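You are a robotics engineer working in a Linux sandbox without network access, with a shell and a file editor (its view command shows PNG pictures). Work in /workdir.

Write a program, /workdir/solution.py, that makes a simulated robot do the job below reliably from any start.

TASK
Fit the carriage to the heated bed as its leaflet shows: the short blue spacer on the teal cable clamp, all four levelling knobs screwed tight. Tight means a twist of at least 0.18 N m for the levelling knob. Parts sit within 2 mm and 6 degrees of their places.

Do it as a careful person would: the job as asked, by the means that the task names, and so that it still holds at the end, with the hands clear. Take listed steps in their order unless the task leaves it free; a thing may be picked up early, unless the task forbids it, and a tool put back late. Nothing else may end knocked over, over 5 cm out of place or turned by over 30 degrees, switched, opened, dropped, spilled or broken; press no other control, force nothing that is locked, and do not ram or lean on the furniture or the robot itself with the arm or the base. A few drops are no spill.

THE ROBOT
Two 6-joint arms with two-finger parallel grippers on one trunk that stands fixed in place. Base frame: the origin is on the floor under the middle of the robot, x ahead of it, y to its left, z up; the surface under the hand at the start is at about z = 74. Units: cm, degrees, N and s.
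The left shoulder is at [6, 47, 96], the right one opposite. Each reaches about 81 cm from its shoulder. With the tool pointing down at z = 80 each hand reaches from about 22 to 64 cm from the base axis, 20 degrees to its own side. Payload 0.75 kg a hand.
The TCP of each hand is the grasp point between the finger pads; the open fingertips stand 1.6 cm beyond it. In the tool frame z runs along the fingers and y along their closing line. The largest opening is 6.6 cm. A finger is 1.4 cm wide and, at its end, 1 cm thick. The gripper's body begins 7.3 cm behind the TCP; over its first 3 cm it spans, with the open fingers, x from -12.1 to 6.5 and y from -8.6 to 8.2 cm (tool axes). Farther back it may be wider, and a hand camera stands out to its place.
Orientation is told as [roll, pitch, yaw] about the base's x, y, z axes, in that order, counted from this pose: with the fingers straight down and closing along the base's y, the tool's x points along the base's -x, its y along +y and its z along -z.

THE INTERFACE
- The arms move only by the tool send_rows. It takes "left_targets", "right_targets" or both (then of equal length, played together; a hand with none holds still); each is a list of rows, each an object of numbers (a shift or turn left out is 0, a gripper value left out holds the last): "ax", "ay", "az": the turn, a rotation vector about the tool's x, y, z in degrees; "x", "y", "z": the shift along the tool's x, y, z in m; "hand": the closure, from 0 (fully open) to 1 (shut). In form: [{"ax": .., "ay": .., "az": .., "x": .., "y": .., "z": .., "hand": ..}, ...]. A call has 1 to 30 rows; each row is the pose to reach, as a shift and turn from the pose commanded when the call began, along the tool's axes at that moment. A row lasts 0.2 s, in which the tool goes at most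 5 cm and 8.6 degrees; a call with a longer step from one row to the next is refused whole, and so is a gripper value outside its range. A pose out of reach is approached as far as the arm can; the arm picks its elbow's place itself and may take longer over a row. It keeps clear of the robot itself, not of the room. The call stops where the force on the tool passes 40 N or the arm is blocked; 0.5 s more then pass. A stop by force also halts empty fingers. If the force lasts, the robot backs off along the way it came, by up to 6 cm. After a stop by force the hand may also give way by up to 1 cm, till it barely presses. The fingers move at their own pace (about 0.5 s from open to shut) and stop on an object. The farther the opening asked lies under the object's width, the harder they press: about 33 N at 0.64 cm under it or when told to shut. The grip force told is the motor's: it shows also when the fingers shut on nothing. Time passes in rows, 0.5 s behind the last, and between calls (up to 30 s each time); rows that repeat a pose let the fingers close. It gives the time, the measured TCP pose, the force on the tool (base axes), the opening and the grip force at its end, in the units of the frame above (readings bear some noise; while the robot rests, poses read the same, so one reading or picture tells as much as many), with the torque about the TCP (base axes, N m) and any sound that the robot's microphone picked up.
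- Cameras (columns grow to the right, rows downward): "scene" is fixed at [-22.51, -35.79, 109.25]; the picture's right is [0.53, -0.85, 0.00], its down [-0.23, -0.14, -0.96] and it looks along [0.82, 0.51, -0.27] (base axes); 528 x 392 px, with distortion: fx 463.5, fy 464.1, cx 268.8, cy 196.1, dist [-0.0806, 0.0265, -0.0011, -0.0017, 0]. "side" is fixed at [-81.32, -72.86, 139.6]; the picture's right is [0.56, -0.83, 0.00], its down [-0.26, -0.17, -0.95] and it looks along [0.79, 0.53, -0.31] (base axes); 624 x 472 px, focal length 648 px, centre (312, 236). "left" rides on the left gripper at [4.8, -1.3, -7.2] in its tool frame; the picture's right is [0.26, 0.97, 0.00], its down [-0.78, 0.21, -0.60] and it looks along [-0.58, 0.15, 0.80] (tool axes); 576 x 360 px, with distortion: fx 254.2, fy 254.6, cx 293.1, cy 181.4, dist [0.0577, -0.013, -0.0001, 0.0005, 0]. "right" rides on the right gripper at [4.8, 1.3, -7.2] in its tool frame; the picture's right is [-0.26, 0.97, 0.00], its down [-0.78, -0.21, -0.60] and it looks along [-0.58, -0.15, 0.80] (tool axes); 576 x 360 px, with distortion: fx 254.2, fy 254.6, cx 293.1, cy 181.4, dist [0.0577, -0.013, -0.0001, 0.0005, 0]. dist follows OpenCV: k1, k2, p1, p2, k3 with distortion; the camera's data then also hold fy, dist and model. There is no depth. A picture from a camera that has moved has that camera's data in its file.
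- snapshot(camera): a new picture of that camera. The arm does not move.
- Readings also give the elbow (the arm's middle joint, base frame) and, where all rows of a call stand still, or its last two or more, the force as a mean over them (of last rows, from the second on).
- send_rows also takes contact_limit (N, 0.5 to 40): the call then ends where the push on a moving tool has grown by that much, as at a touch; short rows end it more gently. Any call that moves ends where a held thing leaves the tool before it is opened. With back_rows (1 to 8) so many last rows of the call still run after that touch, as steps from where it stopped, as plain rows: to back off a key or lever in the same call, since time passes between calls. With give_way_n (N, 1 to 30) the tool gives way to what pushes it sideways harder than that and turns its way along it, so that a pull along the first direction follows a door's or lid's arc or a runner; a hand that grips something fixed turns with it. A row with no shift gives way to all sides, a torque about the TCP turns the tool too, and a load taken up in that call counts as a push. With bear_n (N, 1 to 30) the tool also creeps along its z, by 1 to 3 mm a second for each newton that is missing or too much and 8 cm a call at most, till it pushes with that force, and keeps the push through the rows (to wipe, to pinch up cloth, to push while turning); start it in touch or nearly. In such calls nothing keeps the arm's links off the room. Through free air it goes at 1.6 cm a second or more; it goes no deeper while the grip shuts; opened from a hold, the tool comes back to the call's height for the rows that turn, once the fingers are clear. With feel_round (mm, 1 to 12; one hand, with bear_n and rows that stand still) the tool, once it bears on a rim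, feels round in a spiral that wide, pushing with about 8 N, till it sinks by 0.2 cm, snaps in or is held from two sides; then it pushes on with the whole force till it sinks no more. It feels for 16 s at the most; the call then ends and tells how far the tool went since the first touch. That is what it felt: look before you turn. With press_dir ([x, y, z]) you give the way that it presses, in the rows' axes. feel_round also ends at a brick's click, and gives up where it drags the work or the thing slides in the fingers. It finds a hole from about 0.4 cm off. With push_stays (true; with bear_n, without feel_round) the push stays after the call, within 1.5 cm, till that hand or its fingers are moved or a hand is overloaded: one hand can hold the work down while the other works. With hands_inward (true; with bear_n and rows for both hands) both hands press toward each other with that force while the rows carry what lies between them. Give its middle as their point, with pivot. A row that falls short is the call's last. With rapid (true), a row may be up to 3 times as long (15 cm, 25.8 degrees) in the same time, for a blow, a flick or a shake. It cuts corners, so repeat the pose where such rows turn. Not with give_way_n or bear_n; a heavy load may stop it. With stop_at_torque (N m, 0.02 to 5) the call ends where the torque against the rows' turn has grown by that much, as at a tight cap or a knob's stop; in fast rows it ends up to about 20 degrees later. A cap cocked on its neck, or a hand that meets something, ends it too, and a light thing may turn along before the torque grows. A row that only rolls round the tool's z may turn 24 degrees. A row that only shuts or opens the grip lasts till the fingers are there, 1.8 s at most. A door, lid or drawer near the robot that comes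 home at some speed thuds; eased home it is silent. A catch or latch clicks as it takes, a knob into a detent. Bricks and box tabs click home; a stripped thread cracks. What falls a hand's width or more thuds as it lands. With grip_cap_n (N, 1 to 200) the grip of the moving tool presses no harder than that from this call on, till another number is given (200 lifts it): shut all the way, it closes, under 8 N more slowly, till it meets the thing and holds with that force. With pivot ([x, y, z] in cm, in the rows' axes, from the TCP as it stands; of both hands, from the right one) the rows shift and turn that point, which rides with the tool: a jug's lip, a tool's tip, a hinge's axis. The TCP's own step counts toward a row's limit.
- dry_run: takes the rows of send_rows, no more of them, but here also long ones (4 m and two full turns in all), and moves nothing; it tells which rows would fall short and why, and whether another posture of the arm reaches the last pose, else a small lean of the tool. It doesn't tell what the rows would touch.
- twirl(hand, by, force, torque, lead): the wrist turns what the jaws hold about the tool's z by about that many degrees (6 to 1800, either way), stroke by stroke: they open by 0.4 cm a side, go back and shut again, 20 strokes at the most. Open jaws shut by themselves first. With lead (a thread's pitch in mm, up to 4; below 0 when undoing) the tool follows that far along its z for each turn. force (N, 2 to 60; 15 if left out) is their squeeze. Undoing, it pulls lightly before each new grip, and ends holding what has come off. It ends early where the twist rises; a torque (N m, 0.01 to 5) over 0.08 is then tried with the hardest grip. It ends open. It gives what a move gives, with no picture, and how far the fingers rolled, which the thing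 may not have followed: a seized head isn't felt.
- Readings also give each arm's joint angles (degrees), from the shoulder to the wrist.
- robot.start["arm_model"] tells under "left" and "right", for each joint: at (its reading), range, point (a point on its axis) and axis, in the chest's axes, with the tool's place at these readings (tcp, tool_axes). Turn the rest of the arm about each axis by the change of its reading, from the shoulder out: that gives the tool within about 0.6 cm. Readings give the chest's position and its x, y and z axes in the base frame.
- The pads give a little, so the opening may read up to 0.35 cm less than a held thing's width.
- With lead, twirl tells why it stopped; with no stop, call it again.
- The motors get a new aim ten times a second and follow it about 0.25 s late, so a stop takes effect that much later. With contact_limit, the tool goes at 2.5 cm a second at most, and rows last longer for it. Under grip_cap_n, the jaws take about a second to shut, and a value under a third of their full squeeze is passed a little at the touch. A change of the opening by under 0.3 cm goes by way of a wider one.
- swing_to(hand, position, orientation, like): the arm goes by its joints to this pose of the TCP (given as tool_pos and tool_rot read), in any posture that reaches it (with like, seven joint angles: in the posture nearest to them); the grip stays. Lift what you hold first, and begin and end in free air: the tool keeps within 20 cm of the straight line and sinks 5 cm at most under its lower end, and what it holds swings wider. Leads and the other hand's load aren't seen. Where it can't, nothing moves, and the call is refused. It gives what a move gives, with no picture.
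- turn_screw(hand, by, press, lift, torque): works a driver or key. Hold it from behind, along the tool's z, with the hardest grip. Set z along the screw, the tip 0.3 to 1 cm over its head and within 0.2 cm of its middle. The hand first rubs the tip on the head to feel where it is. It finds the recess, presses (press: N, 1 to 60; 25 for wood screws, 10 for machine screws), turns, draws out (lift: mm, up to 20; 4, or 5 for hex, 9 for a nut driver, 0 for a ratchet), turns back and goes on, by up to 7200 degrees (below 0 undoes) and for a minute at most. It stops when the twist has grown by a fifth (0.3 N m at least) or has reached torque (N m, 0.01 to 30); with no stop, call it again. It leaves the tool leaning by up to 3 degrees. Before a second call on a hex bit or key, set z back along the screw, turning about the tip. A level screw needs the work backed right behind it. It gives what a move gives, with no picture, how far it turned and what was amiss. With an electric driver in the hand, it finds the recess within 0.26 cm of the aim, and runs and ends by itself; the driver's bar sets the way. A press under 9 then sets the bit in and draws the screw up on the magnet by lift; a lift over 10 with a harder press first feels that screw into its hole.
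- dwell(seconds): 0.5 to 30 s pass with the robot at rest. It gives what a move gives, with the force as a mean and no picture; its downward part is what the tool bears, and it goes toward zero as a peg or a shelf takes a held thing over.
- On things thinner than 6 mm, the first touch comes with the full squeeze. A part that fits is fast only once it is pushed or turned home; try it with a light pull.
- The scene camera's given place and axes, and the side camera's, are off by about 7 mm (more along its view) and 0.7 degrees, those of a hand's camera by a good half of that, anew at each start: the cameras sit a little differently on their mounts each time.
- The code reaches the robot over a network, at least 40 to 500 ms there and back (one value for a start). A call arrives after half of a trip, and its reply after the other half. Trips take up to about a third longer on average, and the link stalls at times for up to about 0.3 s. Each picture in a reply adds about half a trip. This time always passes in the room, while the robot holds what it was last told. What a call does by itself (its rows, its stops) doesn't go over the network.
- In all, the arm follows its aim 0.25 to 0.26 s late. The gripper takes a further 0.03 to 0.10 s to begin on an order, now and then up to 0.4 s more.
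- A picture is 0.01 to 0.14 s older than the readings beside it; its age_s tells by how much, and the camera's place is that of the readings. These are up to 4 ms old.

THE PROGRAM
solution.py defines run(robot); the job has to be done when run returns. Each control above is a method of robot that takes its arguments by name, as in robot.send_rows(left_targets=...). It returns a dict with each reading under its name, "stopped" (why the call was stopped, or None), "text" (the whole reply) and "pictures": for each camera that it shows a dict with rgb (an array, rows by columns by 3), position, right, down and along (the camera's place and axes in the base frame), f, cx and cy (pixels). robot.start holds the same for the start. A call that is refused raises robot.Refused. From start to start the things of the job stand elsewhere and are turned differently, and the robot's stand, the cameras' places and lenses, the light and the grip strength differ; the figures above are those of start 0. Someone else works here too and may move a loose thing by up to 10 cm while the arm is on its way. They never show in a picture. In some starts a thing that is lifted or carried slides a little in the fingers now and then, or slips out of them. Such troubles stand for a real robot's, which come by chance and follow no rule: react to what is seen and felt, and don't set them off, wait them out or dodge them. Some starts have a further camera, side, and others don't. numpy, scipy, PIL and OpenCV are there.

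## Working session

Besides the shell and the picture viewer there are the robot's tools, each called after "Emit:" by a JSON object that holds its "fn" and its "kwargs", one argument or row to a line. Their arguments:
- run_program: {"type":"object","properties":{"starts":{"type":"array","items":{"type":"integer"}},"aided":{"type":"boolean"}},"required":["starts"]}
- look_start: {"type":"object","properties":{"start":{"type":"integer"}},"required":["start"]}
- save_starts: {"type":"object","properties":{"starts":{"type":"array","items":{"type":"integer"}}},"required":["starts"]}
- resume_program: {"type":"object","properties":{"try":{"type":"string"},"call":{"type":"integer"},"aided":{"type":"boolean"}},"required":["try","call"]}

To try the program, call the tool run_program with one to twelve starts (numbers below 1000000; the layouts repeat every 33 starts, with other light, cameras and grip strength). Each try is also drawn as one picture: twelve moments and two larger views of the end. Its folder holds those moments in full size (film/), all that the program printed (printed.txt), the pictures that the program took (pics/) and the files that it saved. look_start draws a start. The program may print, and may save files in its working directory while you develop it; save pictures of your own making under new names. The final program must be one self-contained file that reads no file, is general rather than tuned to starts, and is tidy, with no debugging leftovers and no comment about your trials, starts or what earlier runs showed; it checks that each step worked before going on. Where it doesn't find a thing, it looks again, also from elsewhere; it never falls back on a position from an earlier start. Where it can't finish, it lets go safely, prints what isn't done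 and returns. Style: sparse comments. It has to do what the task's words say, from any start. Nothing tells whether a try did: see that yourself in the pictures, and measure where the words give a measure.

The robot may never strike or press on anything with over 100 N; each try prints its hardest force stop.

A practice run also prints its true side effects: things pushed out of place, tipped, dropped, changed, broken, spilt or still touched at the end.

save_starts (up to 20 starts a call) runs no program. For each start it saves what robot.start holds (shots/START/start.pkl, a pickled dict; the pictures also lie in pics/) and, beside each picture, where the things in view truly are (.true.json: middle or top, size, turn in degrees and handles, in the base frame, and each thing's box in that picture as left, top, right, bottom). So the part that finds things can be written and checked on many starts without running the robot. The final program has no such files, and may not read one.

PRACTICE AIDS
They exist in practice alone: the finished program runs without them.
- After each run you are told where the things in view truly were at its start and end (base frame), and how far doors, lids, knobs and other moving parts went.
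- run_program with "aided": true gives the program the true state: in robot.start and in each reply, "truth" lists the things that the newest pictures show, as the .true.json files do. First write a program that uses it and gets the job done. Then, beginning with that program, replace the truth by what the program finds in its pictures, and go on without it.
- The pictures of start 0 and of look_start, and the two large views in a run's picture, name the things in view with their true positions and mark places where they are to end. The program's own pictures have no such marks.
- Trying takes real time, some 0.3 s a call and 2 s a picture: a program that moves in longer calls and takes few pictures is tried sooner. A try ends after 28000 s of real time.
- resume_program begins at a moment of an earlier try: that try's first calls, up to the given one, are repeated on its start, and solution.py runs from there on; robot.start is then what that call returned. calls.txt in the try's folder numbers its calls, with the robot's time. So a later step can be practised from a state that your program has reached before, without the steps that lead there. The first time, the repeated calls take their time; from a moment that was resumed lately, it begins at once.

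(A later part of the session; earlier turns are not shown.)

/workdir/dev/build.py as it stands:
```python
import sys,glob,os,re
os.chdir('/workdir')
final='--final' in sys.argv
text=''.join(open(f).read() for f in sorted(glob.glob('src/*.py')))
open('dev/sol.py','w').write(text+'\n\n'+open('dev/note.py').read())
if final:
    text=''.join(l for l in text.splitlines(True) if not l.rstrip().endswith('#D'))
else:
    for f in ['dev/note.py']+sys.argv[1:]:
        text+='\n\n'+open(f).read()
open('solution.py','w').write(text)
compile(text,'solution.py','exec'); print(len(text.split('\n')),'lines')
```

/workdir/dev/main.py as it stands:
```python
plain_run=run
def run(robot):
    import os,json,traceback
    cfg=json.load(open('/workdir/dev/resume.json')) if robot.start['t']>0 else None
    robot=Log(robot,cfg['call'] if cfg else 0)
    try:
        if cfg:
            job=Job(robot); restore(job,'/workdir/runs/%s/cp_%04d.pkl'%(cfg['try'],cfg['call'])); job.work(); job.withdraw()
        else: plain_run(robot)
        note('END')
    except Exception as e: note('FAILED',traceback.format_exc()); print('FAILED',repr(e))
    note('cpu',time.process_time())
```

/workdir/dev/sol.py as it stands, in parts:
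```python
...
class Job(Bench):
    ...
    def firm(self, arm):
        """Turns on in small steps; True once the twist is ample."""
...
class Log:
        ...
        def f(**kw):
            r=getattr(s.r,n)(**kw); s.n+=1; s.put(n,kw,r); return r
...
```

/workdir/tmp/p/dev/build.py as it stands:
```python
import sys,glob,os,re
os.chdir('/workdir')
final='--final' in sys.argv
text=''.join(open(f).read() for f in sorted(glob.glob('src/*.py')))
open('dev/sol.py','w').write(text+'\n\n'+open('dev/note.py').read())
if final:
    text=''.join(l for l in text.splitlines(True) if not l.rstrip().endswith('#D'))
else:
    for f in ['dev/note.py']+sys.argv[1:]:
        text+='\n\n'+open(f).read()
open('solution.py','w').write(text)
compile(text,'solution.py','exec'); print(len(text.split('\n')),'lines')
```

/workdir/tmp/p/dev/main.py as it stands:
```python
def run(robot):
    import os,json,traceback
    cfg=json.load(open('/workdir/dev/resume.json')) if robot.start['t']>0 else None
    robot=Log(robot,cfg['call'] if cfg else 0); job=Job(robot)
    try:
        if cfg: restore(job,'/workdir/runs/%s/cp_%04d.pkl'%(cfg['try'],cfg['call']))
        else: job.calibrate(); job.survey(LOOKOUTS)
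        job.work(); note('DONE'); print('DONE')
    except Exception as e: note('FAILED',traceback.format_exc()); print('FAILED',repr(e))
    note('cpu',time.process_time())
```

```bash
cd /workdir; grep -E "stroke|firm" runs/030_start205/notes.txt | head -22 | cut -c1-170; python3 - <<'EOF'
import glob,numpy as np
rows=[]
for p in sorted(glob.glob('runs/02[5-9]*/notes.txt')+glob.glob('runs/030*/notes.txt')):
    free=[];firm=[]
    for l in open(p):
        w=l.split()
        if len(w)<4: continue
        if w[2]=='firm': firm.append(float(w[3]))
        elif w[2]=='stroke' and len(w)>5:
            if float(w[3])<2050: free.append(float(w[4]))
        elif w[2]=='stroke':
            if free and len(firm)>1: rows.append((p,np.median(free),max(free),np.mean(firm[-2:]),firm[-1],len(firm)))
            free=[];firm=[]
a=np.array([r[1:] for r in rows]); print(len(a))
for name,v in (('free median',a[:,0]),('free max',a[:,1]),('firm mean2',a[:,2]),('net',a[:,2]-a[:,0]),('last',a[:,3]),('steps',a[:,4])): print(name,np.percentile(v,[0,5,50,95,100]).round(3))
EOF
```

```text
  73  129 confirm True tall spacer [-0.07 -0.11  0.26] 0.21 59 0.84 TRUE [35.5, 7.7, 76.2] y49 t0 TRUE [41.9, 0.5, 76.5] y-90 t0
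  97  175 confirm True tall spacer [-0.03 -0.02  0.11] 0.46 54 0.77 TRUE [35.5, -6.7, 76.2] y96 t0 TRUE [41.9, 0.5, 76.5] y-90 t0
 120  218 confirm True tall spacer [-0.05  0.03  0.14] 1.19 56 0.80 TRUE [47.5, -6.6, 76.2] y-56 t0 TRUE [41.9, 0.5, 76.5] y-90 t0
 149  272 confirm True short spacer [-0.04 -0.08  0.13] 0.09 41 0.66 TRUE [47.5, 7.6, 76.5] y133 t0 TRUE [41.9, 0.5, 76.5] y-90 t0
 182  336 confirm True carriage [ 0.04 -0.    0.07] 0.11 177 0.93 TRUE [41.6, 0.5, 78.2] y90 t0 TRUE [41.9, 0.6, 76.5] y-90 t0
 228  437 stroke 610.75 0.01 [ 0.02 -0.02  1.86] F[-0.9, 2.6, 7.6] T[0.12, 0.07, 0.01] gap3.67  TRUE [35.6, 7.8, 78.5] y102 t0 TRUE [42.0, 0.6, 76.5] y-90 t0
 238  465 stroke 936.03 0.01 [-0.02 -0.03  1.73] F[-1.8, 2.6, 5.3] T[0.01, 0.05, 0.01] gap3.73  TRUE [35.6, 7.8, 78.5] y134 t0 TRUE [42.0, 0.5, 76.5] y-90 t0
 248  492 stroke 1260.94 0.01 [ 0.03 -0.07  1.73] F[-2.0, 4.0, 7.0] T[0.04, 0.08, 0.01] gap3.78  TRUE [35.7, 7.7, 78.4] y167 t0 TRUE [42.0, 0.5, 76.5] y-90 t0
 258  517 stroke 1586.21 0.11 [-0.02 -0.07  1.63] F[1.1, 0.6, 10.9] T[0.1, 0.23, 0.11] gap3.77  TRUE [35.7, 7.7, 78.3] y-159 t0 TRUE [42.0, 0.5, 76.5] y-90 t0
 268  542 stroke 1911.34 0.04 [ 0.05 -0.13  1.59] F[-2.0, 2.3, 8.1] T[0.14, 0.06, 0.04] gap3.81  TRUE [35.7, 7.7, 78.3] y-124 t0 TRUE [42.0, 0.4, 76.5] y-90 t0
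 278  567 stroke 2164.67 -0.09 [ 0.08 -0.09  1.55] F[2.8, -3.7, 4.0] T[0.01, 0.18, -0.09] gap3.77 ['stopped in row 23 (left hand): the torque grew by the amount asked; th
 289  587 firm 0.22 158.80 157.92 F[0.0, 0.9, 12.3] T[0.19, 0.26, 0.22] gap3.76  TRUE [35.7, 7.6, 78.2] y-20 t0 TRUE [42.0, 0.4, 76.5] y-90 t0
 290  588 firm 0.23 153.90 152.91 F[0.0, 0.4, 11.1] T[0.17, 0.26, 0.23] gap3.76  TRUE [35.7, 7.6, 78.2] y-25 t0 TRUE [42.0, 0.4, 76.5] y-90 t0
 291  589 firm 0.26 149.20 147.91 F[0.3, 1.4, 12.2] T[0.21, 0.21, 0.26] gap3.76  TRUE [35.7, 7.6, 78.2] y-30 t0 TRUE [42.0, 0.4, 76.5] y-90 t0
 292  590 firm 0.30 144.32 142.91 F[0.0, 1.1, 11.8] T[0.2, 0.23, 0.3] gap3.76  TRUE [35.7, 7.6, 78.2] y-35 t0 TRUE [42.0, 0.4, 76.5] y-90 t0
 293  590 firm 0.31 139.31 137.91 F[-4.8, 8.0, 10.7] T[0.02, 0.05, 0.31] gap3.76  TRUE [35.7, 7.6, 78.2] y-40 t0 TRUE [42.0, 0.4, 76.5] y-90 t0
 294  591 firm 0.33 134.56 132.90 F[-4.9, 7.0, 10.6] T[-0.06, 0.07, 0.33] gap3.76  TRUE [35.7, 7.6, 78.2] y-44 t0 TRUE [42.1, 0.4, 76.5] y-90 t0
 295  592 firm 0.37 129.91 127.90 F[-0.8, 1.1, 10.5] T[0.21, 0.13, 0.37] gap3.76  TRUE [35.7, 7.6, 78.2] y-49 t0 TRUE [42.1, 0.4, 76.5] y-90 t0
 296  593 firm 0.39 124.75 122.90 F[0.4, 0.0, 7.4] T[0.23, 0.14, 0.39] gap3.77  TRUE [35.7, 7.6, 78.2] y-53 t0 TRUE [42.1, 0.4, 76.5] y-90 t0
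 297  594 firm 0.35 119.45 117.90 F[-2.1, 2.4, 6.8] T[0.14, 0.14, 0.35] gap3.78  TRUE [35.7, 7.6, 78.2] y-53 t0 TRUE [42.1, 0.4, 76.5] y-90 t0
 298  594 firm 0.27 114.31 112.90 F[0.2, -0.8, 6.6] T[0.21, 0.1, 0.27] gap3.80  TRUE [35.7, 7.6, 78.2] y-53 t0 TRUE [42.1, 0.4, 76.5] y-90 t0
 299  595 firm 0.13 108.59 107.90 F[1.6, -0.1, 5.6] T[0.13, 0.12, 0.13] gap3.72  TRUE [35.7, 7.6, 78.2] y-53 t0 TRUE [42.1, 0.4, 76.5] y-90 t0
181
free median [-0.05  0.    0.04  0.07  0.1 ]
free max [0.   0.03 0.07 0.11 0.14]
firm mean2 [0.42  0.425 0.445 0.485 0.75 ]
net [0.325 0.37  0.415 0.465 0.71 ]
last [0.37 0.43 0.48 0.54 0.92]
steps [ 2.  5.  7. 11. 13.]
```

```bash
cd /workdir; python3 - <<'EOF'
import glob,numpy as np,re,os,pickle
def load(p):
    with open(p,'rb') as f:
        while True:
            try: yield pickle.load(f)
            except Exception: return
for p in sorted(glob.glob('runs/02[3-9]*/notes.txt')+glob.glob('runs/030*/notes.txt')):
    firm=[]
    for l in open(p):
        w=l.split()
        if len(w)<4: continue
        if w[2]=='firm':
            m=re.search(r'TRUE \[[^\]]*\] y(-?\d+)',l); firm.append((float(w[3]),int(m.group(1)) if m else None))
        elif w[2]=='stroke' and len(w)<=5:
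            t=np.array([f[0] for f in firm])
            if len(t)>10 or (len(t)>1 and (np.maximum.accumulate(t)-t).max()>0.07): print(p[5:17],' '.join('%.2f'%x for x in t),'|',[f[1] for f in firm][:1],[f[1] for f in firm][-1:])
            firm=[]
for d in sorted(glob.glob('runs/030*')):
    g={'left':[],'right':[]}
    for n,kw,r in load(d+'/log.pkl'):
        for s in g:
            if 3.6<r.get(s+'_finger_gap',0)<3.9: g[s].append(r[s+'_gripper_force'])
    print(d,{s:round(float(np.median(v)),1) for s,v in g.items() if v})
EOF
```

```text
024_start9/n 0.24 0.26 0.28 0.28 0.26 0.16 0.31 0.38 0.40 0.49 | [77] [48]
024_start9/n 0.24 0.28 0.09 0.26 0.29 0.41 0.39 0.45 | [-32] [-56]
025_start10/ 0.27 0.30 0.32 0.36 0.32 0.11 0.35 0.37 0.51 | [1] [-18]
025_start10/ 0.20 0.26 0.25 0.35 0.15 0.26 0.38 0.32 0.51 0.37 | [25] [-3]
025_start13/ 0.22 0.34 0.37 0.42 0.41 0.36 0.23 0.33 0.42 0.54 | [13] [-12]
025_start13/ 0.21 0.25 0.29 0.35 0.37 0.41 0.36 0.27 0.25 0.43 0.48 | [115] [81]
025_start16/ 0.16 0.25 0.17 0.27 0.30 0.36 0.38 0.39 0.51 | [-57] [-88]
025_start19/ 0.28 0.31 0.23 0.21 0.31 0.34 0.33 0.46 0.44 | [-4] [-28]
025_start19/ 0.29 0.21 0.30 0.35 0.37 0.38 0.40 0.30 0.26 0.19 0.45 0.46 | [87] [52]
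025_start19/ 0.26 0.25 0.08 0.27 0.37 0.34 0.40 0.48 | [145] [124]
025_start22/ 0.26 0.41 0.38 0.35 0.38 0.25 0.38 0.45 0.48 | [171] [146]
025_start26/ 0.21 0.27 0.30 0.29 0.34 0.35 0.25 0.21 0.20 0.42 0.42 0.58 | [-71] [-102]
025_start26/ 0.12 0.17 0.14 0.23 0.23 0.26 0.32 0.35 0.39 0.42 0.42 0.50 | [158] [114]
025_start6/n 0.27 0.31 0.29 0.30 0.09 0.43 0.38 0.51 | [174] [155]
027_start0/n 0.17 0.21 0.25 0.33 0.29 0.40 0.37 0.43 0.37 0.43 0.50 | [58] [19]
027_start28/ 0.17 0.24 0.25 0.34 0.34 0.39 0.41 0.20 0.47 0.50 | [59] [26]
027_start29/ 0.26 0.31 0.21 0.35 0.36 0.45 0.45 | [-129] [-148]
027_start3/n 0.24 0.26 0.30 0.31 0.38 0.42 0.39 0.33 0.10 0.30 0.44 0.44 | [-25] [-56]
027_start32/ 0.16 0.17 0.23 0.29 0.31 0.32 0.37 0.30 0.15 0.34 0.43 0.44 | [-149] [173]
027_start32/ 0.22 0.25 0.28 0.32 0.49 0.41 | [-31] [-52]
027_start32/ 0.24 0.24 0.30 0.22 0.29 0.37 0.39 0.39 0.48 | [-2] [-28]
027_start4/n 0.16 0.26 0.15 0.32 0.39 0.43 0.47 | [-118] [-139]
027_start68/ 0.28 0.29 0.33 0.39 0.29 0.25 0.41 0.41 0.55 | [-92] [-119]
028_start134 0.18 0.22 0.27 0.35 0.40 0.38 0.45 0.33 0.18 0.44 0.43 | [173] [141]
028_start2/n 0.17 0.18 0.24 0.30 0.31 0.44 0.34 0.49 0.34 0.45 0.51 | [174] [139]
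028_start2/n 0.29 0.31 0.35 0.38 0.39 0.31 0.37 0.46 0.49 | [-74] [-100]
028_start35/ 0.20 0.20 0.28 0.29 0.40 0.25 0.21 0.35 0.42 0.45 | [173] [144]
028_start35/ 0.23 0.10 0.28 0.30 0.31 0.42 0.44 | [111] [90]
028_start35/ 0.26 0.34 0.32 0.31 0.17 0.34 0.39 0.43 0.44 | [-37] [-62]
029_start11/ 0.14 0.22 0.27 0.29 0.28 0.26 0.19 0.18 0.36 0.39 0.42 0.50 | [141] [104]
029_start11/ 0.24 0.28 0.31 0.41 0.38 0.34 0.23 0.18 0.39 0.41 0.52 | [-10] [-38]
029_start21/ 0.27 0.33 0.33 0.37 0.32 0.24 0.35 0.41 0.42 0.53 | [106] [77]
029_start25/ 0.29 0.30 0.31 0.34 0.18 0.39 0.48 | [51] [32]
029_start7/n 0.25 0.24 0.25 0.30 0.30 0.32 0.41 0.42 0.30 0.09 0.41 0.49 | [164] [127]
029_start7/n 0.22 0.27 0.28 0.33 0.36 0.36 0.30 0.13 0.42 0.44 | [-34] [-63]
029_start8/n 0.28 0.25 0.24 0.34 0.37 0.45 0.37 0.26 0.44 0.49 | [-10] [-43]
030_start200 0.17 0.22 0.22 0.22 0.30 0.36 0.34 0.20 0.40 0.46 | [177] [144]
030_start200 0.25 0.29 0.34 0.37 0.37 0.27 0.43 0.42 | [124] [101]
030_start205 0.22 0.23 0.26 0.30 0.31 0.33 0.37 0.39 0.35 0.27 0.13 0.42 0.45 | [-20] [-57]
030_start207 0.17 0.19 0.19 0.26 0.18 0.30 0.33 0.35 0.43 0.46 | [83] [47]
030_start207 0.29 0.29 0.31 0.19 0.31 0.40 0.44 | [155] [137]
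030_start210 0.28 0.34 0.37 0.42 0.38 0.28 0.44 0.50 | [146] [123]
030_start211 0.26 0.33 0.44 0.27 0.04 0.39 0.46 | [15] [1]
runs/030_start200 {'left': 32.9, 'right': 32.9}
runs/030_start201 {'left': 27.9, 'right': 27.8}
runs/030_start202 {'left': 26.9, 'right': 26.9}
runs/030_start203 {'left': 32.9, 'right': 32.5}
runs/030_start204 {'left': 32.9, 'right': 32.9}
runs/030_start205 {'left': 23.9, 'right': 24.0}
runs/030_start206 {'left': 32.0, 'right': 31.9}
runs/030_start207 {'left': 29.9, 'right': 30.0}
runs/030_start208 {'left': 20.0}
runs/030_start209 {'left': 30.0, 'right': 29.9}
runs/030_start210 {'left': 31.9, 'right': 31.9}
runs/030_start211 {'left': 27.9, 'right': 27.9}
```

```bash
cd /workdir; python3 dev/build.py dev/main.py; rm -f runs/02[3-9]*/fits.pkl
```

```text
2083 lines
```

Emit:
{"fn": "run_program", "kwargs": {
  "starts": [223,224,225,226,227,228,229,230,231,232,233,234]
}}

```text
start 223: the program ran to its end; ended at 1672 s after 696 calls; force stops 0; side effects: none; picture: runs/032_start223/film.png
truly, at the start (base frame, cm): tall spacer middle [38.2, 14.5, 75.7], turned -139.0 degrees; tall spacer middle [57.3, 12.6, 75.7], turned -72.0 degrees; tall spacer middle [44.7, 26.8, 75.7], turned -25.0 degrees; short spacer middle [43.7, 33.7, 75.4], turned 70.0 degrees; bed carriage middle [38.5, -22.2, 76.9], turned -112.0 degrees; levelling knob middle [27.3, 17.8, 75.2], turned 129.0 degrees; levelling knob middle [35.3, 23.6, 75.5], turned 59.0 degrees; levelling knob middle [53.6, 32.8, 75.5], turned -57.0 degrees; levelling knob middle [56.5, 1.5, 75.5], turned -26.0 degrees; heated bed middle [41.9, 0.5, 76.5], turned -90.0 degrees; heated bed kit board middle [44.0, 0.5, 74.9], turned -90.0 degrees
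truly, at the end (base frame, cm): tall spacer middle [36.6, 6.9, 76.2], turned 55.0 degrees; tall spacer middle [36.9, -7.4, 76.2], turned -131.0 degrees; tall spacer middle [48.9, -7.1, 76.2], turned 51.0 degrees; short spacer middle [48.6, 7.2, 76.5], turned -8.0 degrees; bed carriage middle [42.8, -0.1, 78.2], turned 91.0 degrees; levelling knob middle [36.6, 7.0, 78.2], turned 33.0 degrees; levelling knob middle [48.6, 7.3, 78.2], turned 153.0 degrees; levelling knob middle [36.9, -7.4, 78.2], turned 29.0 degrees; levelling knob middle [48.9, -7.1, 78.2], turned 118.0 degrees; heated bed middle [43.2, -0.1, 76.5], turned -88.0 degrees; heated bed kit board middle [44.2, 0.5, 74.9], turned -90.0 degrees
The carriage is fitted and all four knobs are tight.

start 224: the program ran to its end; ended at 1539 s after 686 calls; force stops 0; side effects: none; picture: runs/032_start224/film.png
truly, at the start (base frame, cm): tall spacer middle [57.9, 25.4, 75.7], turned -131.0 degrees; tall spacer middle [57.4, 29.4, 75.7], turned 176.0 degrees; tall spacer middle [43.5, 16.8, 75.7], turned 68.0 degrees; short spacer middle [51.1, 26.2, 75.4], turned 95.0 degrees; bed carriage middle [48.5, -23.4, 76.9], turned 178.0 degrees; levelling knob middle [45.7, 32.7, 75.5], turned 29.0 degrees; levelling knob middle [31.7, 18.9, 75.5], turned -107.0 degrees; levelling knob middle [34.5, 29.8, 75.5], turned 156.0 degrees; levelling knob middle [56.7, 4.7, 75.5], turned -54.0 degrees; heated bed middle [41.9, 0.5, 76.5], turned -90.0 degrees; heated bed kit board middle [44.0, 0.5, 74.9], turned -90.0 degrees
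truly, at the end (base frame, cm): tall spacer middle [36.6, -7.5, 76.2], turned -174.0 degrees; tall spacer middle [48.6, -7.2, 76.2], turned 102.0 degrees; tall spacer middle [36.2, 6.9, 76.2], turned -88.0 degrees; short spacer middle [48.2, 7.2, 76.5], turned 28.0 degrees; bed carriage middle [42.4, -0.2, 78.2], turned 91.0 degrees; levelling knob middle [36.6, -7.5, 78.2], turned 129.0 degrees; levelling knob middle [36.2, 6.9, 78.2], turned 26.0 degrees; levelling knob middle [48.2, 7.2, 78.2], turned -96.0 degrees; levelling knob middle [48.6, -7.2, 78.2], turned -82.0 degrees; heated bed middle [42.8, -0.1, 76.5], turned -89.0 degrees; heated bed kit board middle [44.2, 0.5, 74.9], turned -90.0 degrees
The carriage is fitted and all four knobs are tight.

start 225: the program ran to its end; ended at 1584 s after 683 calls; force stops 0; side effects: none; picture: runs/032_start225/film.png
truly, at the start (base frame, cm): tall spacer middle [62.0, 24.8, 74.9], turned -51.0 degrees; tall spacer middle [61.9, 10.7, 74.9], turned 38.0 degrees; tall spacer middle [55.8, 27.1, 75.7], turned 126.0 degrees; short spacer middle [26.5, 22.4, 74.8], turned -86.0 degrees; bed carriage middle [45.4, -24.5, 76.9], turned 94.0 degrees; levelling knob middle [35.9, 25.9, 75.5], turned -90.0 degrees; levelling knob middle [47.7, 29.5, 75.5], turned -35.0 degrees; levelling knob middle [57.5, -5.1, 75.5], turned 121.0 degrees; levelling knob middle [27.3, 32.6, 75.2], turned 87.0 degrees; heated bed middle [41.9, 0.5, 76.5], turned -90.0 degrees; heated bed kit board middle [44.0, 0.5, 74.9], turned -90.0 degrees
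truly, at the end (base frame, cm): tall spacer middle [36.3, -6.7, 76.2], turned -118.0 degrees; tall spacer middle [48.3, -6.7, 76.2], turned 0.0 degrees; tall spacer middle [36.3, 7.7, 76.2], turned -18.0 degrees; short spacer middle [48.2, 7.7, 76.5], turned -86.0 degrees; bed carriage middle [42.3, 0.5, 78.2], turned -90.0 degrees; levelling knob middle [36.2, 7.6, 78.2], turned 59.0 degrees; levelling knob middle [48.2, 7.7, 78.2], turned 64.0 degrees; levelling knob middle [48.3, -6.7, 78.2], turned 118.0 degrees; levelling knob middle [36.3, -6.8, 78.2], turned 60.0 degrees; heated bed middle [42.7, 0.5, 76.5], turned -90.0 degrees; heated bed kit board middle [44.2, 0.5, 74.9], turned -90.0 degrees
The carriage is fitted and all four knobs are tight.

start 226: the program ran to its end; ended at 1614 s after 686 calls; force stops 0; side effects: none; picture: runs/032_start226/film.png
truly, at the start (base frame, cm): tall spacer middle [35.9, 32.6, 75.7], turned -68.0 degrees; tall spacer middle [30.6, 14.7, 75.7], turned 163.0 degrees; tall spacer middle [34.0, 15.8, 75.7], turned 127.0 degrees; short spacer middle [29.9, 22.3, 75.4], turned 0.0 degrees; bed carriage middle [45.7, -29.8, 76.4], turned 104.0 degrees; levelling knob middle [55.3, 30.4, 75.5], turned -100.0 degrees; levelling knob middle [59.1, 10.8, 75.5], turned 121.0 degrees; levelling knob middle [58.9, 0.2, 75.5], turned 120.0 degrees; levelling knob middle [45.9, 23.7, 75.5], turned -11.0 degrees; heated bed middle [41.9, 0.5, 76.5], turned -90.0 degrees; heated bed kit board middle [44.0, 0.5, 74.9], turned -90.0 degrees
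truly, at the end (base frame, cm): tall spacer middle [48.6, -6.6, 76.2], turned -67.0 degrees; tall spacer middle [36.3, 7.6, 76.2], turned -6.0 degrees; tall spacer middle [36.6, -6.8, 76.2], turned -5.0 degrees; short spacer middle [48.3, 7.8, 76.5], turned -32.0 degrees; bed carriage middle [42.5, 0.5, 78.2], turned -89.0 degrees; levelling knob middle [48.3, 7.8, 78.2], turned -2.0 degrees; levelling knob middle [36.6, -6.8, 78.2], turned -31.0 degrees; levelling knob middle [48.6, -6.6, 78.2], turned 137.0 degrees; levelling knob middle [36.3, 7.6, 78.2], turned 124.0 degrees; heated bed middle [42.8, 0.5, 76.5], turned -89.0 degrees; heated bed kit board middle [44.2, 0.5, 74.9], turned -90.0 degrees
Trying again: the tall spacer is no longer there.
The carriage is fitted and all four knobs are tight.

start 227: the program ran to its end; ended at 1601 s after 716 calls; force stops 0; side effects: none; picture: runs/032_start227/film.png
truly, at the start (base frame, cm): tall spacer middle [45.0, 25.2, 75.7], turned 77.0 degrees; tall spacer middle [26.1, 17.6, 74.9], turned -24.0 degrees; tall spacer middle [61.8, 24.7, 74.9], turned 77.0 degrees; short spacer middle [38.8, 23.3, 75.4], turned 27.0 degrees; bed carriage middle [41.0, -25.7, 76.8], turned -80.0 degrees; levelling knob middle [55.2, 32.5, 75.5], turned -148.0 degrees; levelling knob middle [35.9, 28.3, 75.5], turned -100.0 degrees; levelling knob middle [47.0, 16.0, 75.5], turned 70.0 degrees; levelling knob middle [59.7, 15.7, 75.5], turned -26.0 degrees; heated bed middle [41.9, 0.5, 76.5], turned -90.0 degrees; heated bed kit board middle [44.0, 0.5, 74.9], turned -90.0 degrees; heated bed leaflet middle [75.4, -9.5, 87.3], turned -94.0 degrees
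truly, at the end (base frame, cm): tall spacer middle [34.2, -8.8, 76.2], turned 17.0 degrees; tall spacer middle [34.2, 5.6, 76.2], turned 49.0 degrees; tall spacer middle [46.1, -8.8, 76.2], turned 21.0 degrees; short spacer middle [46.1, 5.6, 76.5], turned -61.0 degrees; bed carriage middle [40.2, -1.7, 78.2], turned 90.0 degrees; levelling knob middle [34.2, -8.8, 78.2], turned -95.0 degrees; levelling knob middle [46.2, 5.6, 78.2], turned -2.0 degrees; levelling knob middle [34.2, 5.6, 78.2], turned -145.0 degrees; levelling knob middle [46.2, -8.8, 78.2], turned 104.0 degrees; heated bed middle [40.6, -1.6, 76.5], turned -90.0 degrees; heated bed kit board middle [44.2, 0.5, 74.9], turned -90.0 degrees
Trying again: the tall spacer can't be brought to the bed.
Trying again: the right arm was stopped: stopped in row 6 (right hand): the held thing left the tool; the commanded pose is now the measured one.
The carriage is fitted and all four knobs are tight.

start 228: the program ran to its end; ended at 1471 s after 697 calls; force stops 0; side effects: none; picture: runs/032_start228/film.png
truly, at the start (base frame, cm): tall spacer middle [55.2, -4.6, 75.7], turned -150.0 degrees; tall spacer middle [47.1, 23.6, 75.7], turned 2.0 degrees; tall spacer middle [58.6, 2.8, 75.7], turned -93.0 degrees; short spacer middle [55.5, 7.2, 75.4], turned -10.0 degrees; bed carriage middle [44.5, -21.0, 76.7], turned 136.0 degrees; levelling knob middle [27.2, 0.3, 75.2], turned -132.0 degrees; levelling knob middle [52.3, 36.1, 75.5], turned -62.0 degrees; levelling knob middle [45.7, 18.8, 75.5], turned 25.0 degrees; levelling knob middle [42.1, 32.4, 75.5], turned -104.0 degrees; heated bed middle [41.9, 5.5, 76.5], turned -90.0 degrees; heated bed kit board middle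 [44.0, 5.5, 74.9], turned -90.0 degrees
truly, at the end (base frame, cm): tall spacer middle [36.0, -1.4, 76.2], turned -104.0 degrees; tall spacer middle [36.1, 13.0, 76.2], turned -155.0 degrees; tall spacer middle [47.9, -1.5, 76.2], turned -109.0 degrees; short spacer middle [48.0, 12.8, 76.5], turned 65.0 degrees; bed carriage middle [42.0, 5.7, 78.2], turned -90.0 degrees; levelling knob middle [48.1, 12.9, 78.2], turned 86.0 degrees; levelling knob middle [48.0, -1.5, 78.2], turned -54.0 degrees; levelling knob middle [36.1, 12.9, 78.2], turned 167.0 degrees; levelling knob middle [36.0, -1.5, 78.2], turned 32.0 degrees; heated bed middle [42.4, 5.7, 76.5], turned -90.0 degrees; heated bed kit board middle [44.1, 5.4, 74.9], turned -90.0 degrees
Trying again: the tall spacer is no longer there.
The carriage is fitted and all four knobs are tight.

start 229: the program ran to its end; ended at 1460 s after 694 calls; force stops 0; side effects: none; picture: runs/032_start229/film.png
truly, at the start (base frame, cm): tall spacer middle [34.8, 3.1, 75.7], turned -167.0 degrees; tall spacer middle [31.8, 18.2, 74.8], turned -90.0 degrees; tall spacer middle [31.5, 24.3, 74.9], turned -76.0 degrees; short spacer middle [64.4, 31.2, 75.4], turned -70.0 degrees; bed carriage middle [53.0, -23.5, 76.5], turned -9.0 degrees; levelling knob middle [33.2, 29.3, 75.5], turned 117.0 degrees; levelling knob middle [38.4, 37.0, 75.5], turned -40.0 degrees; levelling knob middle [46.6, -9.7, 75.5], turned 165.0 degrees; levelling knob middle [55.8, 36.7, 75.5], turned 167.0 degrees; heated bed middle [46.9, 5.5, 76.5], turned -90.0 degrees; heated bed kit board middle [49.0, 5.5, 74.9], turned -90.0 degrees
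truly, at the end (base frame, cm): tall spacer middle [40.7, 12.9, 76.2], turned -89.0 degrees; tall spacer middle [40.2, -1.5, 76.2], turned 21.0 degrees; tall spacer middle [52.3, -1.9, 76.2], turned -144.0 degrees; bed carriage middle [46.5, 5.5, 78.2], turned 88.0 degrees; levelling knob middle [40.7, 12.9, 78.2], turned -101.0 degrees; levelling knob middle [52.7, 12.5, 78.2], turned 68.0 degrees; levelling knob middle [40.3, -1.5, 78.2], turned 11.0 degrees; levelling knob middle [52.3, -1.9, 78.2], turned -170.0 degrees; heated bed middle [46.9, 5.5, 76.5], turned -92.0 degrees; heated bed kit board middle [49.2, 5.5, 74.9], turned -90.0 degrees
The carriage is fitted and all four knobs are tight.

start 230: the program ran to its end; ended at 1385 s after 626 calls; force stops 0; side effects: none; picture: runs/032_start230/film.png
truly, at the start (base frame, cm): tall spacer middle [56.9, 4.9, 75.7], turned -170.0 degrees; tall spacer middle [35.4, 27.7, 75.7], turned 177.0 degrees; tall spacer middle [42.7, 32.5, 75.7], turned -120.0 degrees; short spacer middle [51.3, 30.0, 75.4], turned -166.0 degrees; bed carriage middle [53.7, -24.6, 76.6], turned -95.0 degrees; levelling knob middle [31.0, -15.3, 75.5], turned -12.0 degrees; levelling knob middle [54.4, 18.3, 75.5], turned -114.0 degrees; levelling knob middle [57.2, -1.2, 75.5], turned -105.0 degrees; levelling knob middle [31.7, 22.1, 75.5], turned 159.0 degrees; heated bed middle [41.9, 0.5, 76.5], turned -90.0 degrees; heated bed kit board middle [44.0, 0.5, 74.9], turned -90.0 degrees; heated bed leaflet middle [75.5, -6.2, 87.3], turned -93.0 degrees
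truly, at the end (base frame, cm): tall spacer middle [48.1, -7.0, 76.2], turned 174.0 degrees; tall spacer middle [36.2, 7.5, 76.2], turned 17.0 degrees; tall spacer middle [36.2, -7.0, 76.2], turned 135.0 degrees; short spacer middle [48.2, 7.4, 76.5], turned 103.0 degrees; bed carriage middle [42.2, 0.2, 78.2], turned -90.0 degrees; levelling knob middle [36.2, -6.9, 78.2], turned 178.0 degrees; levelling knob middle [48.3, 7.4, 78.2], turned -20.0 degrees; levelling knob middle [48.2, -7.0, 78.2], turned 43.0 degrees; levelling knob middle [36.3, 7.5, 78.2], turned -62.0 degrees; heated bed middle [42.6, 0.2, 76.5], turned -90.0 degrees; heated bed kit board middle [44.2, 0.5, 74.9], turned -90.0 degrees
The carriage is fitted and all four knobs are tight.

start 231: the program ran to its end; ended at 1497 s after 672 calls; force stops 0; side effects: none; picture: runs/032_start231/film.png
truly, at the start (base frame, cm): tall spacer middle [64.5, 18.8, 75.7], turned 18.0 degrees; tall spacer middle [59.0, 7.3, 75.7], turned 90.0 degrees; tall spacer middle [52.0, 18.9, 75.7], turned 91.0 degrees; short spacer middle [55.0, 29.6, 75.4], turned -34.0 degrees; bed carriage middle [40.6, -15.4, 76.7], turned 117.0 degrees; levelling knob middle [48.8, 38.3, 75.5], turned 53.0 degrees; levelling knob middle [57.0, 35.1, 75.5], turned -139.0 degrees; levelling knob middle [70.0, 32.5, 74.8], turned -86.0 degrees; levelling knob middle [36.2, 35.1, 75.5], turned -125.0 degrees; heated bed middle [46.9, 5.5, 76.5], turned -90.0 degrees; heated bed kit board middle [49.0, 5.5, 74.9], turned -90.0 degrees
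truly, at the end (base frame, cm): tall spacer middle [52.6, -1.8, 76.2], turned 15.0 degrees; tall spacer middle [40.5, -1.8, 76.2], turned 10.0 degrees; tall spacer middle [40.6, 12.6, 76.2], turned -70.0 degrees; short spacer middle [52.6, 12.6, 76.5], turned -125.0 degrees; bed carriage middle [46.6, 5.4, 78.2], turned 90.0 degrees; levelling knob middle [52.6, 12.6, 78.2], turned 162.0 degrees; levelling knob middle [40.5, -1.8, 78.2], turned 0.0 degrees; levelling knob middle [52.5, -1.8, 78.2], turned -143.0 degrees; levelling knob middle [40.6, 12.6, 78.2], turned 28.0 degrees; heated bed middle [46.9, 5.4, 76.5], turned -90.0 degrees; heated bed kit board middle [49.1, 5.4, 74.9], turned -90.0 degrees
The carriage is fitted and all four knobs are tight.

start 232: the program ran to its end; ended at 1567 s after 732 calls; force stops 0; side effects: none; picture: runs/032_start232/film.png
truly, at the start (base frame, cm): tall spacer middle [26.1, 26.7, 74.8], turned -89.0 degrees; tall spacer middle [53.7, -2.4, 75.7], turned -128.0 degrees; tall spacer middle [57.1, -5.4, 75.7], turned -86.0 degrees; short spacer middle [50.6, 23.9, 75.4], turned -66.0 degrees; bed carriage middle [42.6, -30.8, 76.3], turned 157.0 degrees; levelling knob middle [40.7, 17.6, 75.5], turned -63.0 degrees; levelling knob middle [42.8, 30.6, 75.5], turned 179.0 degrees; levelling knob middle [27.0, 17.7, 74.9], turned -167.0 degrees; levelling knob middle [58.4, 5.6, 75.5], turned 16.0 degrees; heated bed middle [41.9, 0.5, 76.5], turned -90.0 degrees; heated bed kit board middle [44.0, 0.5, 74.9], turned -90.0 degrees
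truly, at the end (base frame, cm): tall spacer middle [36.4, 7.4, 76.2], turned 87.0 degrees; tall spacer middle [48.7, -6.8, 76.2], turned 170.0 degrees; tall spacer middle [36.7, -7.0, 76.2], turned 169.0 degrees; short spacer middle [48.4, 7.6, 76.5], turned -20.0 degrees; bed carriage middle [42.6, 0.3, 78.2], turned -89.0 degrees; levelling knob middle [36.4, 7.4, 78.2], turned 76.0 degrees; levelling knob middle [36.7, -7.0, 78.2], turned -78.0 degrees; levelling knob middle [48.4, 7.6, 78.2], turned 31.0 degrees; levelling knob middle [48.7, -6.8, 78.2], turned 163.0 degrees; heated bed middle [43.0, 0.3, 76.5], turned -89.0 degrees; heated bed kit board middle [44.2, 0.5, 74.9], turned -90.0 degrees
Trying again: the short spacer is no longer there.
The carriage is fitted and all four knobs are tight.

start 233: the program ran to its end; ended at 1794 s after 806 calls; force stops 0; side effects: none; picture: runs/032_start233/film.png
truly, at the start (base frame, cm): tall spacer middle [36.5, 12.9, 74.9], turned 86.0 degrees; tall spacer middle [68.4, 27.8, 75.7], turned -97.0 degrees; tall spacer middle [58.3, 28.7, 75.7], turned 100.0 degrees; short spacer middle [64.5, -8.6, 75.4], turned -47.0 degrees; bed carriage middle [53.5, -25.4, 76.8], turned 14.0 degrees; levelling knob middle [47.7, 13.2, 75.5], turned -108.0 degrees; levelling knob middle [38.8, 20.5, 75.5], turned -86.0 degrees; levelling knob middle [46.5, 32.2, 75.5], turned 146.0 degrees; levelling knob middle [64.4, 32.4, 75.5], turned 178.0 degrees; heated bed middle [51.9, 0.5, 76.5], turned -90.0 degrees; heated bed kit board middle [54.0, 0.5, 74.9], turned -90.0 degrees
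truly, at the end (base frame, cm): tall spacer middle [45.6, 7.8, 76.2], turned 163.0 degrees; tall spacer middle [57.1, -7.0, 76.2], turned -164.0 degrees; tall spacer middle [45.0, -6.6, 76.2], turned 90.0 degrees; short spacer middle [57.6, 7.4, 76.5], turned 8.0 degrees; bed carriage middle [51.3, 0.3, 78.2], turned 88.0 degrees; levelling knob middle [45.0, -6.6, 78.2], turned 139.0 degrees; levelling knob middle [57.0, -7.1, 78.2], turned 84.0 degrees; levelling knob middle [45.6, 7.8, 78.2], turned -65.0 degrees; levelling knob middle [57.6, 7.3, 78.2], turned 72.0 degrees
The carriage is fitted and all four knobs are tight.

start 234: the program ran to its end; ended at 1631 s after 702 calls; force stops 0; side effects: none; picture: runs/032_start234/film.png
truly, at the start (base frame, cm): tall spacer middle [43.5, 26.0, 75.7], turned 142.0 degrees; tall spacer middle [56.5, 6.3, 75.7], turned 132.0 degrees; tall spacer middle [56.5, -1.4, 75.7], turned -109.0 degrees; short spacer middle [52.0, 31.3, 75.4], turned 50.0 degrees; bed carriage middle [35.0, -18.4, 76.6], turned -115.0 degrees; levelling knob middle [59.7, 28.6, 75.5], turned -76.0 degrees; levelling knob middle [27.1, 22.6, 74.9], turned -120.0 degrees; levelling knob middle [54.6, 22.4, 75.5], turned 168.0 degrees; levelling knob middle [33.5, 22.2, 75.5], turned -11.0 degrees; heated bed middle [41.9, 5.5, 76.5], turned -90.0 degrees; heated bed kit board middle [44.0, 5.5, 74.9], turned -90.0 degrees
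truly, at the end (base frame, cm): tall spacer middle [36.4, 13.3, 76.2], turned -26.0 degrees; tall spacer middle [36.2, -1.2, 76.2], turned 47.0 degrees; tall spacer middle [48.3, -1.2, 76.2], turned -154.0 degrees; short spacer middle [48.4, 13.1, 76.5], turned -161.0 degrees; bed carriage middle [42.3, 6.0, 78.2], turned 89.0 degrees; levelling knob middle [48.2, -1.2, 78.2], turned -133.0 degrees; levelling knob middle [36.4, 13.3, 78.2], turned 135.0 degrees; levelling knob middle [36.2, -1.1, 78.2], turned -48.0 degrees; levelling knob middle [48.4, 13.2, 78.2], turned 85.0 degrees; heated bed middle [42.7, 6.0, 76.5], turned -91.0 degrees; heated bed kit board middle [44.1, 5.4, 74.9], turned -90.0 degrees
Trying again: the tall spacer is no longer there.
The carriage is fitted and all four knobs are tight.
```

```bash
cd /workdir; grep -n -B14 -A14 "TROUBLE.*held thing left" runs/032_start227/notes.txt | cut -c1-240
```

```text
78- 157  331 destination 1.66 <[6.   7.2  3.45] z[0. 0. 1.] y10> 0
79- 160  338    wider 98 12 113 -> 98 12 113 [ 0.01  0.08 -0.05  0.01  0.15 -0.08]
80- 162  342    wider 95 14 112 -> 95 14 112 [ 0.02 -0.    0.03 -0.05  0.07 -0.04]
81- 162  342    offset [-0.03  0.02  0.47] 0.04  held [0.36 0.02 1.43] 9.16 20 0.80 bed 95 0.85 F [ 3.5 -1.9  2.8]  
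82- 164  345    wider 87 12 104 -> 88 11 104 [-0.03 -0.    0.02 -0.08  0.02 -0.12]
83- 164  345    offset [-0.04 -0.   -0.8 ] 0.04  held [0.35 0.01 1.44] 7.77 22 0.88 bed 87 0.84 F [ 2.7 -3.1  4.1]  
84- 168  350    wider 119 14 137 -> 119 14 137 [-0.02  0.07 -0.01  0.02  0.09  0.2 ]
85- 168  350 confirm True short spacer [-0.08  0.    0.05] 0.94 45 0.73  
86- 168  350 CHECKPOINT carriage
87- 174  364 inspect carriage <[ 41.62 -25.5   76.78] z[-0.   -0.09  1.  ] y11> [0.85] 
88- 174  364 plan carriage 2.70 right <[0.39 0.   1.12] z[ 0.34 -0.   -0.94] y-90>
89- 178  374 hover carriage [-0.01  0.02  0.05] 173 0.97 lean -20.00 right
90- 179  379 at [0.05 0.05 0.03] F[0.9, 0.7, 1.7] T[-0.14, 0.19, -0.04] gap6.18 
91- 181  382 STOPPED F[-0.1, 0.1, 0.4] T[-0.03, 0.01, -0.02] gap0.01 ['stopped in row 6 (right hand): the held thing left the tool; the commanded pose is now the meas']
92: 181  382 TROUBLE the right arm was stopped: stopped in row 6 (right hand): the held thing left the tool; the commanded pose is now the measured one
93- 182  383 reset [-0.02 -0.24 -0.    0.01  0.02  0.02] F[0.6, 0.3, 2.4] T[-0.03, -0.01, 0.04] gap0.01 
94- 187  391 CHECKPOINT carriage
95- 189  394 carriage? <[ 41.44 -25.67  76.67] z[ 0.  -0.1  1. ] y10> 220 0.84 
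96- 189  394   loose levelling knob [-6.1  27.78  0.3 ] 14.60
97- 189  394   loose levelling knob [13.44 32.44  0.24] 25.83
98- 189  394   loose levelling knob [17.86 15.11  0.29] 29.77
99- 189  394   loose levelling knob [ 5.64 15.9   0.2 ] 22.39
100- 189  394   loose carriage [ -0.47 -26.49   1.59] 99
101- 194  404 inspect carriage <[ 41.43 -25.7   76.7 ] z[-0.   -0.09  1.  ] y10> [0.85] 
102- 194  404 plan carriage 2.69 right <[0.39 0.   1.12] z[ 0.34 -0.   -0.94] y-90>
103- 198  415 hover carriage [-0.    0.02  0.04] 187 0.97 lean -20.00 right
104- 199  420 at [-0.04 -0.05  0.02] F[3.0, 2.2, 3.5] T[-0.16, 0.16, -0.09] gap6.21 
105- 202  423 picked <[0.42 0.   1.1 ] z[ 0.34 -0.   -0.94] y-90> <[0.43 0.   1.08] z[ 0.35 -0.   -0.94] y-90> 99 0.90 F[-1.7, -2.0, -8.1] T[0.16, -0.17, 0.04] gap4.37 
106- 202  423 destination 2.14 <[0.  0.  3.1] z[0. 0. 1.] y180> 0
```

```bash
cd /workdir; grep -n -B9 -A10 "TROUBLE.*brought to the bed" runs/032_start227/notes.txt | cut -c1-220; cat dev/sum.py; for s in runs/032*; do echo -n "$s "; grep -c "travel room" $s/notes.txt; done | tr '\n' ' '
```

```text
48-  92  185    offset [-0.03  0.07 -0.79] 0.08  held [0.37 0.   0.92] 19.30 12 0.80 bed 109 0.91 F [ 0.7 -0.6  3.5]  
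49-  96  190 confirm True tall spacer [-0.02  0.03  0.11] 1.01 54 0.77  
50-  96  190 CHECKPOINT tall spacer
51- 102  204 inspect tall spacer <[61.87 25.31 74.72] z[-0.02  0.    1.  ] y0> [0.94 0.47 0.51 0.48 0.34 0.45 0.32] 
52- 102  204 plan tall spacer 10.23 left <[0.39 0.   1.26] z[-0.53  0.   -0.85] y180>
53- 105  213 hover tall spacer [ 0.07  0.03 -0.02] 64 0.91 lean 32.00 left
54- 106  217 at [ 0.07 -0.18  0.06] F[-1.7, 0.7, 2.7] T[-0.06, -0.09, -0.06] gap3.19 
55- 109  220 picked <[0.32 0.   1.2 ] z[-0.53  0.   -0.85] y180> <[0.01 0.01 0.98] z[-0.54  0.   -0.84] y180> 10 0.67 F[10.3, -6.1, -7.1] T[-0.13, -0.2, -0.08] gap1.49 
56- 109  220 destination inf None None
57: 109  220 TROUBLE the tall spacer can't be brought to the bed
58- 117  237 CHECKPOINT tall spacer
59- 122  249 inspect tall spacer <[61.85 25.18 74.73] z[-0.02 -0.01  1.  ] y0> [0.92 0.47 0.54 0.5  0.47 0.5  0.33] 
60- 122  249 plan tall spacer 10.46 left <[0.39 0.   1.26] z[-0.53  0.   -0.85] y180>
61- 125  257 hover tall spacer [0.07 0.01 0.01] 63 0.90 lean 32.00 left
62- 126  262 at [0.25 0.08 0.19] F[-4.9, 2.1, 3.0] T[0.15, 0.2, 0.16] gap3.17 
63- 127  266 at [-0.05 -0.08 -0.12] F[-1.5, 0.9, 3.6] T[0.17, 0.1, 0.07] gap3.17 
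64- 130  270 picked <[0.44 0.   1.38] z[-0.53  0.   -0.85] y180> <[0.33 0.02 1.24] z[-0.53  0.   -0.85] y180> 15 1.00 F[9.7, -6.1, -5.3] T[-0.1, -0.12, -0.09] gap1.48 
65- 130  270 destination 7.38 <[ 6.   -7.2   3.75] z[0. 0. 1.] y-60> 1
66- 135  281    offset [ 0.01 -0.04  0.33] 0.04  held [0.34 0.01 1.18] 30.73 14 0.93 bed 54 0.92 F [-2.6  2.5  3.1]  
67- 137  284    offset [ 0.04 -0.08 -0.01] 0.09  held [0.35 0.   1.17] 30.17 15 1.00 bed 58 0.95 F [-3.9  5.5 10.4]  
import sys,glob,re
for pat in sys.argv[1:]:
  for d in sorted(glob.glob('/workdir/runs/%s*'%pat),key=lambda d:int(d.split('start')[-1]) if d.split('start')[-1].isdigit() else 0):
    try: L=open(d+'/notes.txt').read().split('\n')
    except FileNotFoundError: continue
    out=[]; turned=None; firms=[]; stops=0; seeks=0
    for l in L:
        w=l.split()
        if len(w)<3: continue
        if w[2]=='stroke': turned=float(w[3])
        if w[2]=='firm': firms.append(float(w[3]))
        if w[2]=='STOPPED' and 'torque' in l: stops+=1
        if w[2]=='STOPPED' and 'first touch' in l: seeks+=1
        if w[2]=='STOPPED' and 'torque' not in l and 'first touch' not in l: out.append('\n     %s STOP %s'%(w[0],l[l.rfind("['"):][:90]))
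        if w[2]=='confirm' and 'knob' in l and turned:
            m=re.search(r'knob \[([^\]]*)\]',l); z=re.search(r'TRUE \[([^\]]*)\]',l)
            out.append('K(%d s%d f%d %.2f z%s %s)'%(turned,stops,len(firms),max(firms or [0]),m.group(1).split()[2],z.group(1).split()[2] if z else '')); turned=None; firms=[]; stops=0
        if w[2] in('TROUBLE','FAILED','DROP'): out.append('\n     %s %s\n    '%(w[0],' '.join(w[3:])[:110]))
        if w[2]=='cpu': out.append('t%s seeks%d'%(w[1],seeks))
    print(d.split('/')[-1],re.sub(r'\n +\n','\n',' '.join(out)))
runs/032_start223 0 runs/032_start224 0 runs/032_start225 0 runs/032_start226 0 runs/032_start227 0 runs/032_start228 0 runs/032_start229 0 runs/032_start230 0 runs/032_start231 0 runs/032_start232 0 runs/032_start233 0 runs/032_start234 0 
```

```bash
cd /workdir; python3 dev/sum.py 032 | cut -c1-200; rm -f runs/032*/fits.pkl
```

```text
032_start223 K(2220 s1 f7 0.59 z0.02 ) K(2220 s1 f9 0.52 z0.12 ) K(2197 s1 f6 0.46 z0.19 ) K(2216 s1 f9 0.51 z0.23 ) t1672 seeks2
032_start224 K(2222 s1 f9 0.49 z0.03 ) K(2242 s1 f11 0.48 z0.01 ) K(2203 s1 f9 0.51 z0.12 ) K(2215 s1 f7 0.49 z0.09 ) t1539 seeks2
032_start225 K(2212 s1 f8 0.43 z0.02 ) K(2219 s1 f9 0.43 z0.18 ) K(2236 s1 f11 0.46 z0.05 ) K(2212 s1 f9 0.52 z0.1 ) t1584 seeks1
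032_start226 
     82 the tall spacer is no longer there
     K(2218 s1 f7 0.49 z0.06 ) K(2219 s1 f10 0.46 z0.14 ) K(2226 s1 f11 0.51 z0.19 ) K(2207 s1 f6 0.44 z0.08 ) t1614 seeks1
032_start227 
     109 the tall spacer can't be brought to the bed
     181 STOP ['stopped in row 6 (right hand): the held thing left the tool; the commanded pose is now t 
     181 the right arm was stopped: stopped in row 6 (right hand): the held thing left the tool; the commanded pose is 
     K(2216 s1 f6 0.48 z0.08 ) K(2213 s1 f7 0.45 z0.13 ) K(2226 s1 f11 0.46 z0.07 ) K(2206 s1 f6 0.52 z0.04 ) t1600 seeks1
032_start228 
     77 the tall spacer is no longer there
     K(2215 s1 f7 0.50 z0.12 ) K(2228 s1 f11 0.47 z0.08 ) K(2207 s1 f6 0.49 z0.13 ) K(2222 s1 f8 0.48 z0.18 ) t1471 seeks2
032_start229 K(2230 s1 f11 0.51 z0.03 ) K(2223 s1 f9 0.47 z0.17 ) K(2217 s1 f8 0.44 z0.15 ) K(2209 s1 f7 0.47 z0.13 ) t1460 seeks0
032_start230 K(2211 s1 f5 0.48 z0.16 ) K(2216 s1 f8 0.46 z-0.01 ) K(2213 s1 f8 0.46 z-0.02 ) K(2214 s1 f6 0.44 z0.04 ) t1385 seeks2
032_start231 K(2221 s1 f9 0.44 z0.14 ) K(2208 s1 f8 0.50 z0.12 ) K(2213 s1 f8 0.51 z0.06 ) K(2218 s1 f8 0.51 z0.06 ) t1497 seeks0
032_start232 
     161 the short spacer is no longer there
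     K(2214 s1 f7 0.52 z0.06 ) K(2218 s1 f9 0.44 z0.2 ) K(2219 s1 f8 0.46 z0.22 ) K(2209 s1 f7 0.46 z0.13 ) t1567 seeks2
032_start233 K(2207 s1 f5 0.49 z0.11 ) K(2220 s1 f8 0.46 z0.04 ) K(2206 s1 f5 0.47 z0.03 ) K(2214 s1 f7 0.46 z0.06 ) t1794 seeks1
032_start234 
     54 the tall spacer is no longer there
     K(2223 s1 f11 0.49 z0.07 ) K(2224 s1 f11 0.44 z0.06 ) K(2200 s1 f10 0.53 z0.08 ) K(2210 s1 f6 0.46 z0.06 ) t1630 seeks1
```

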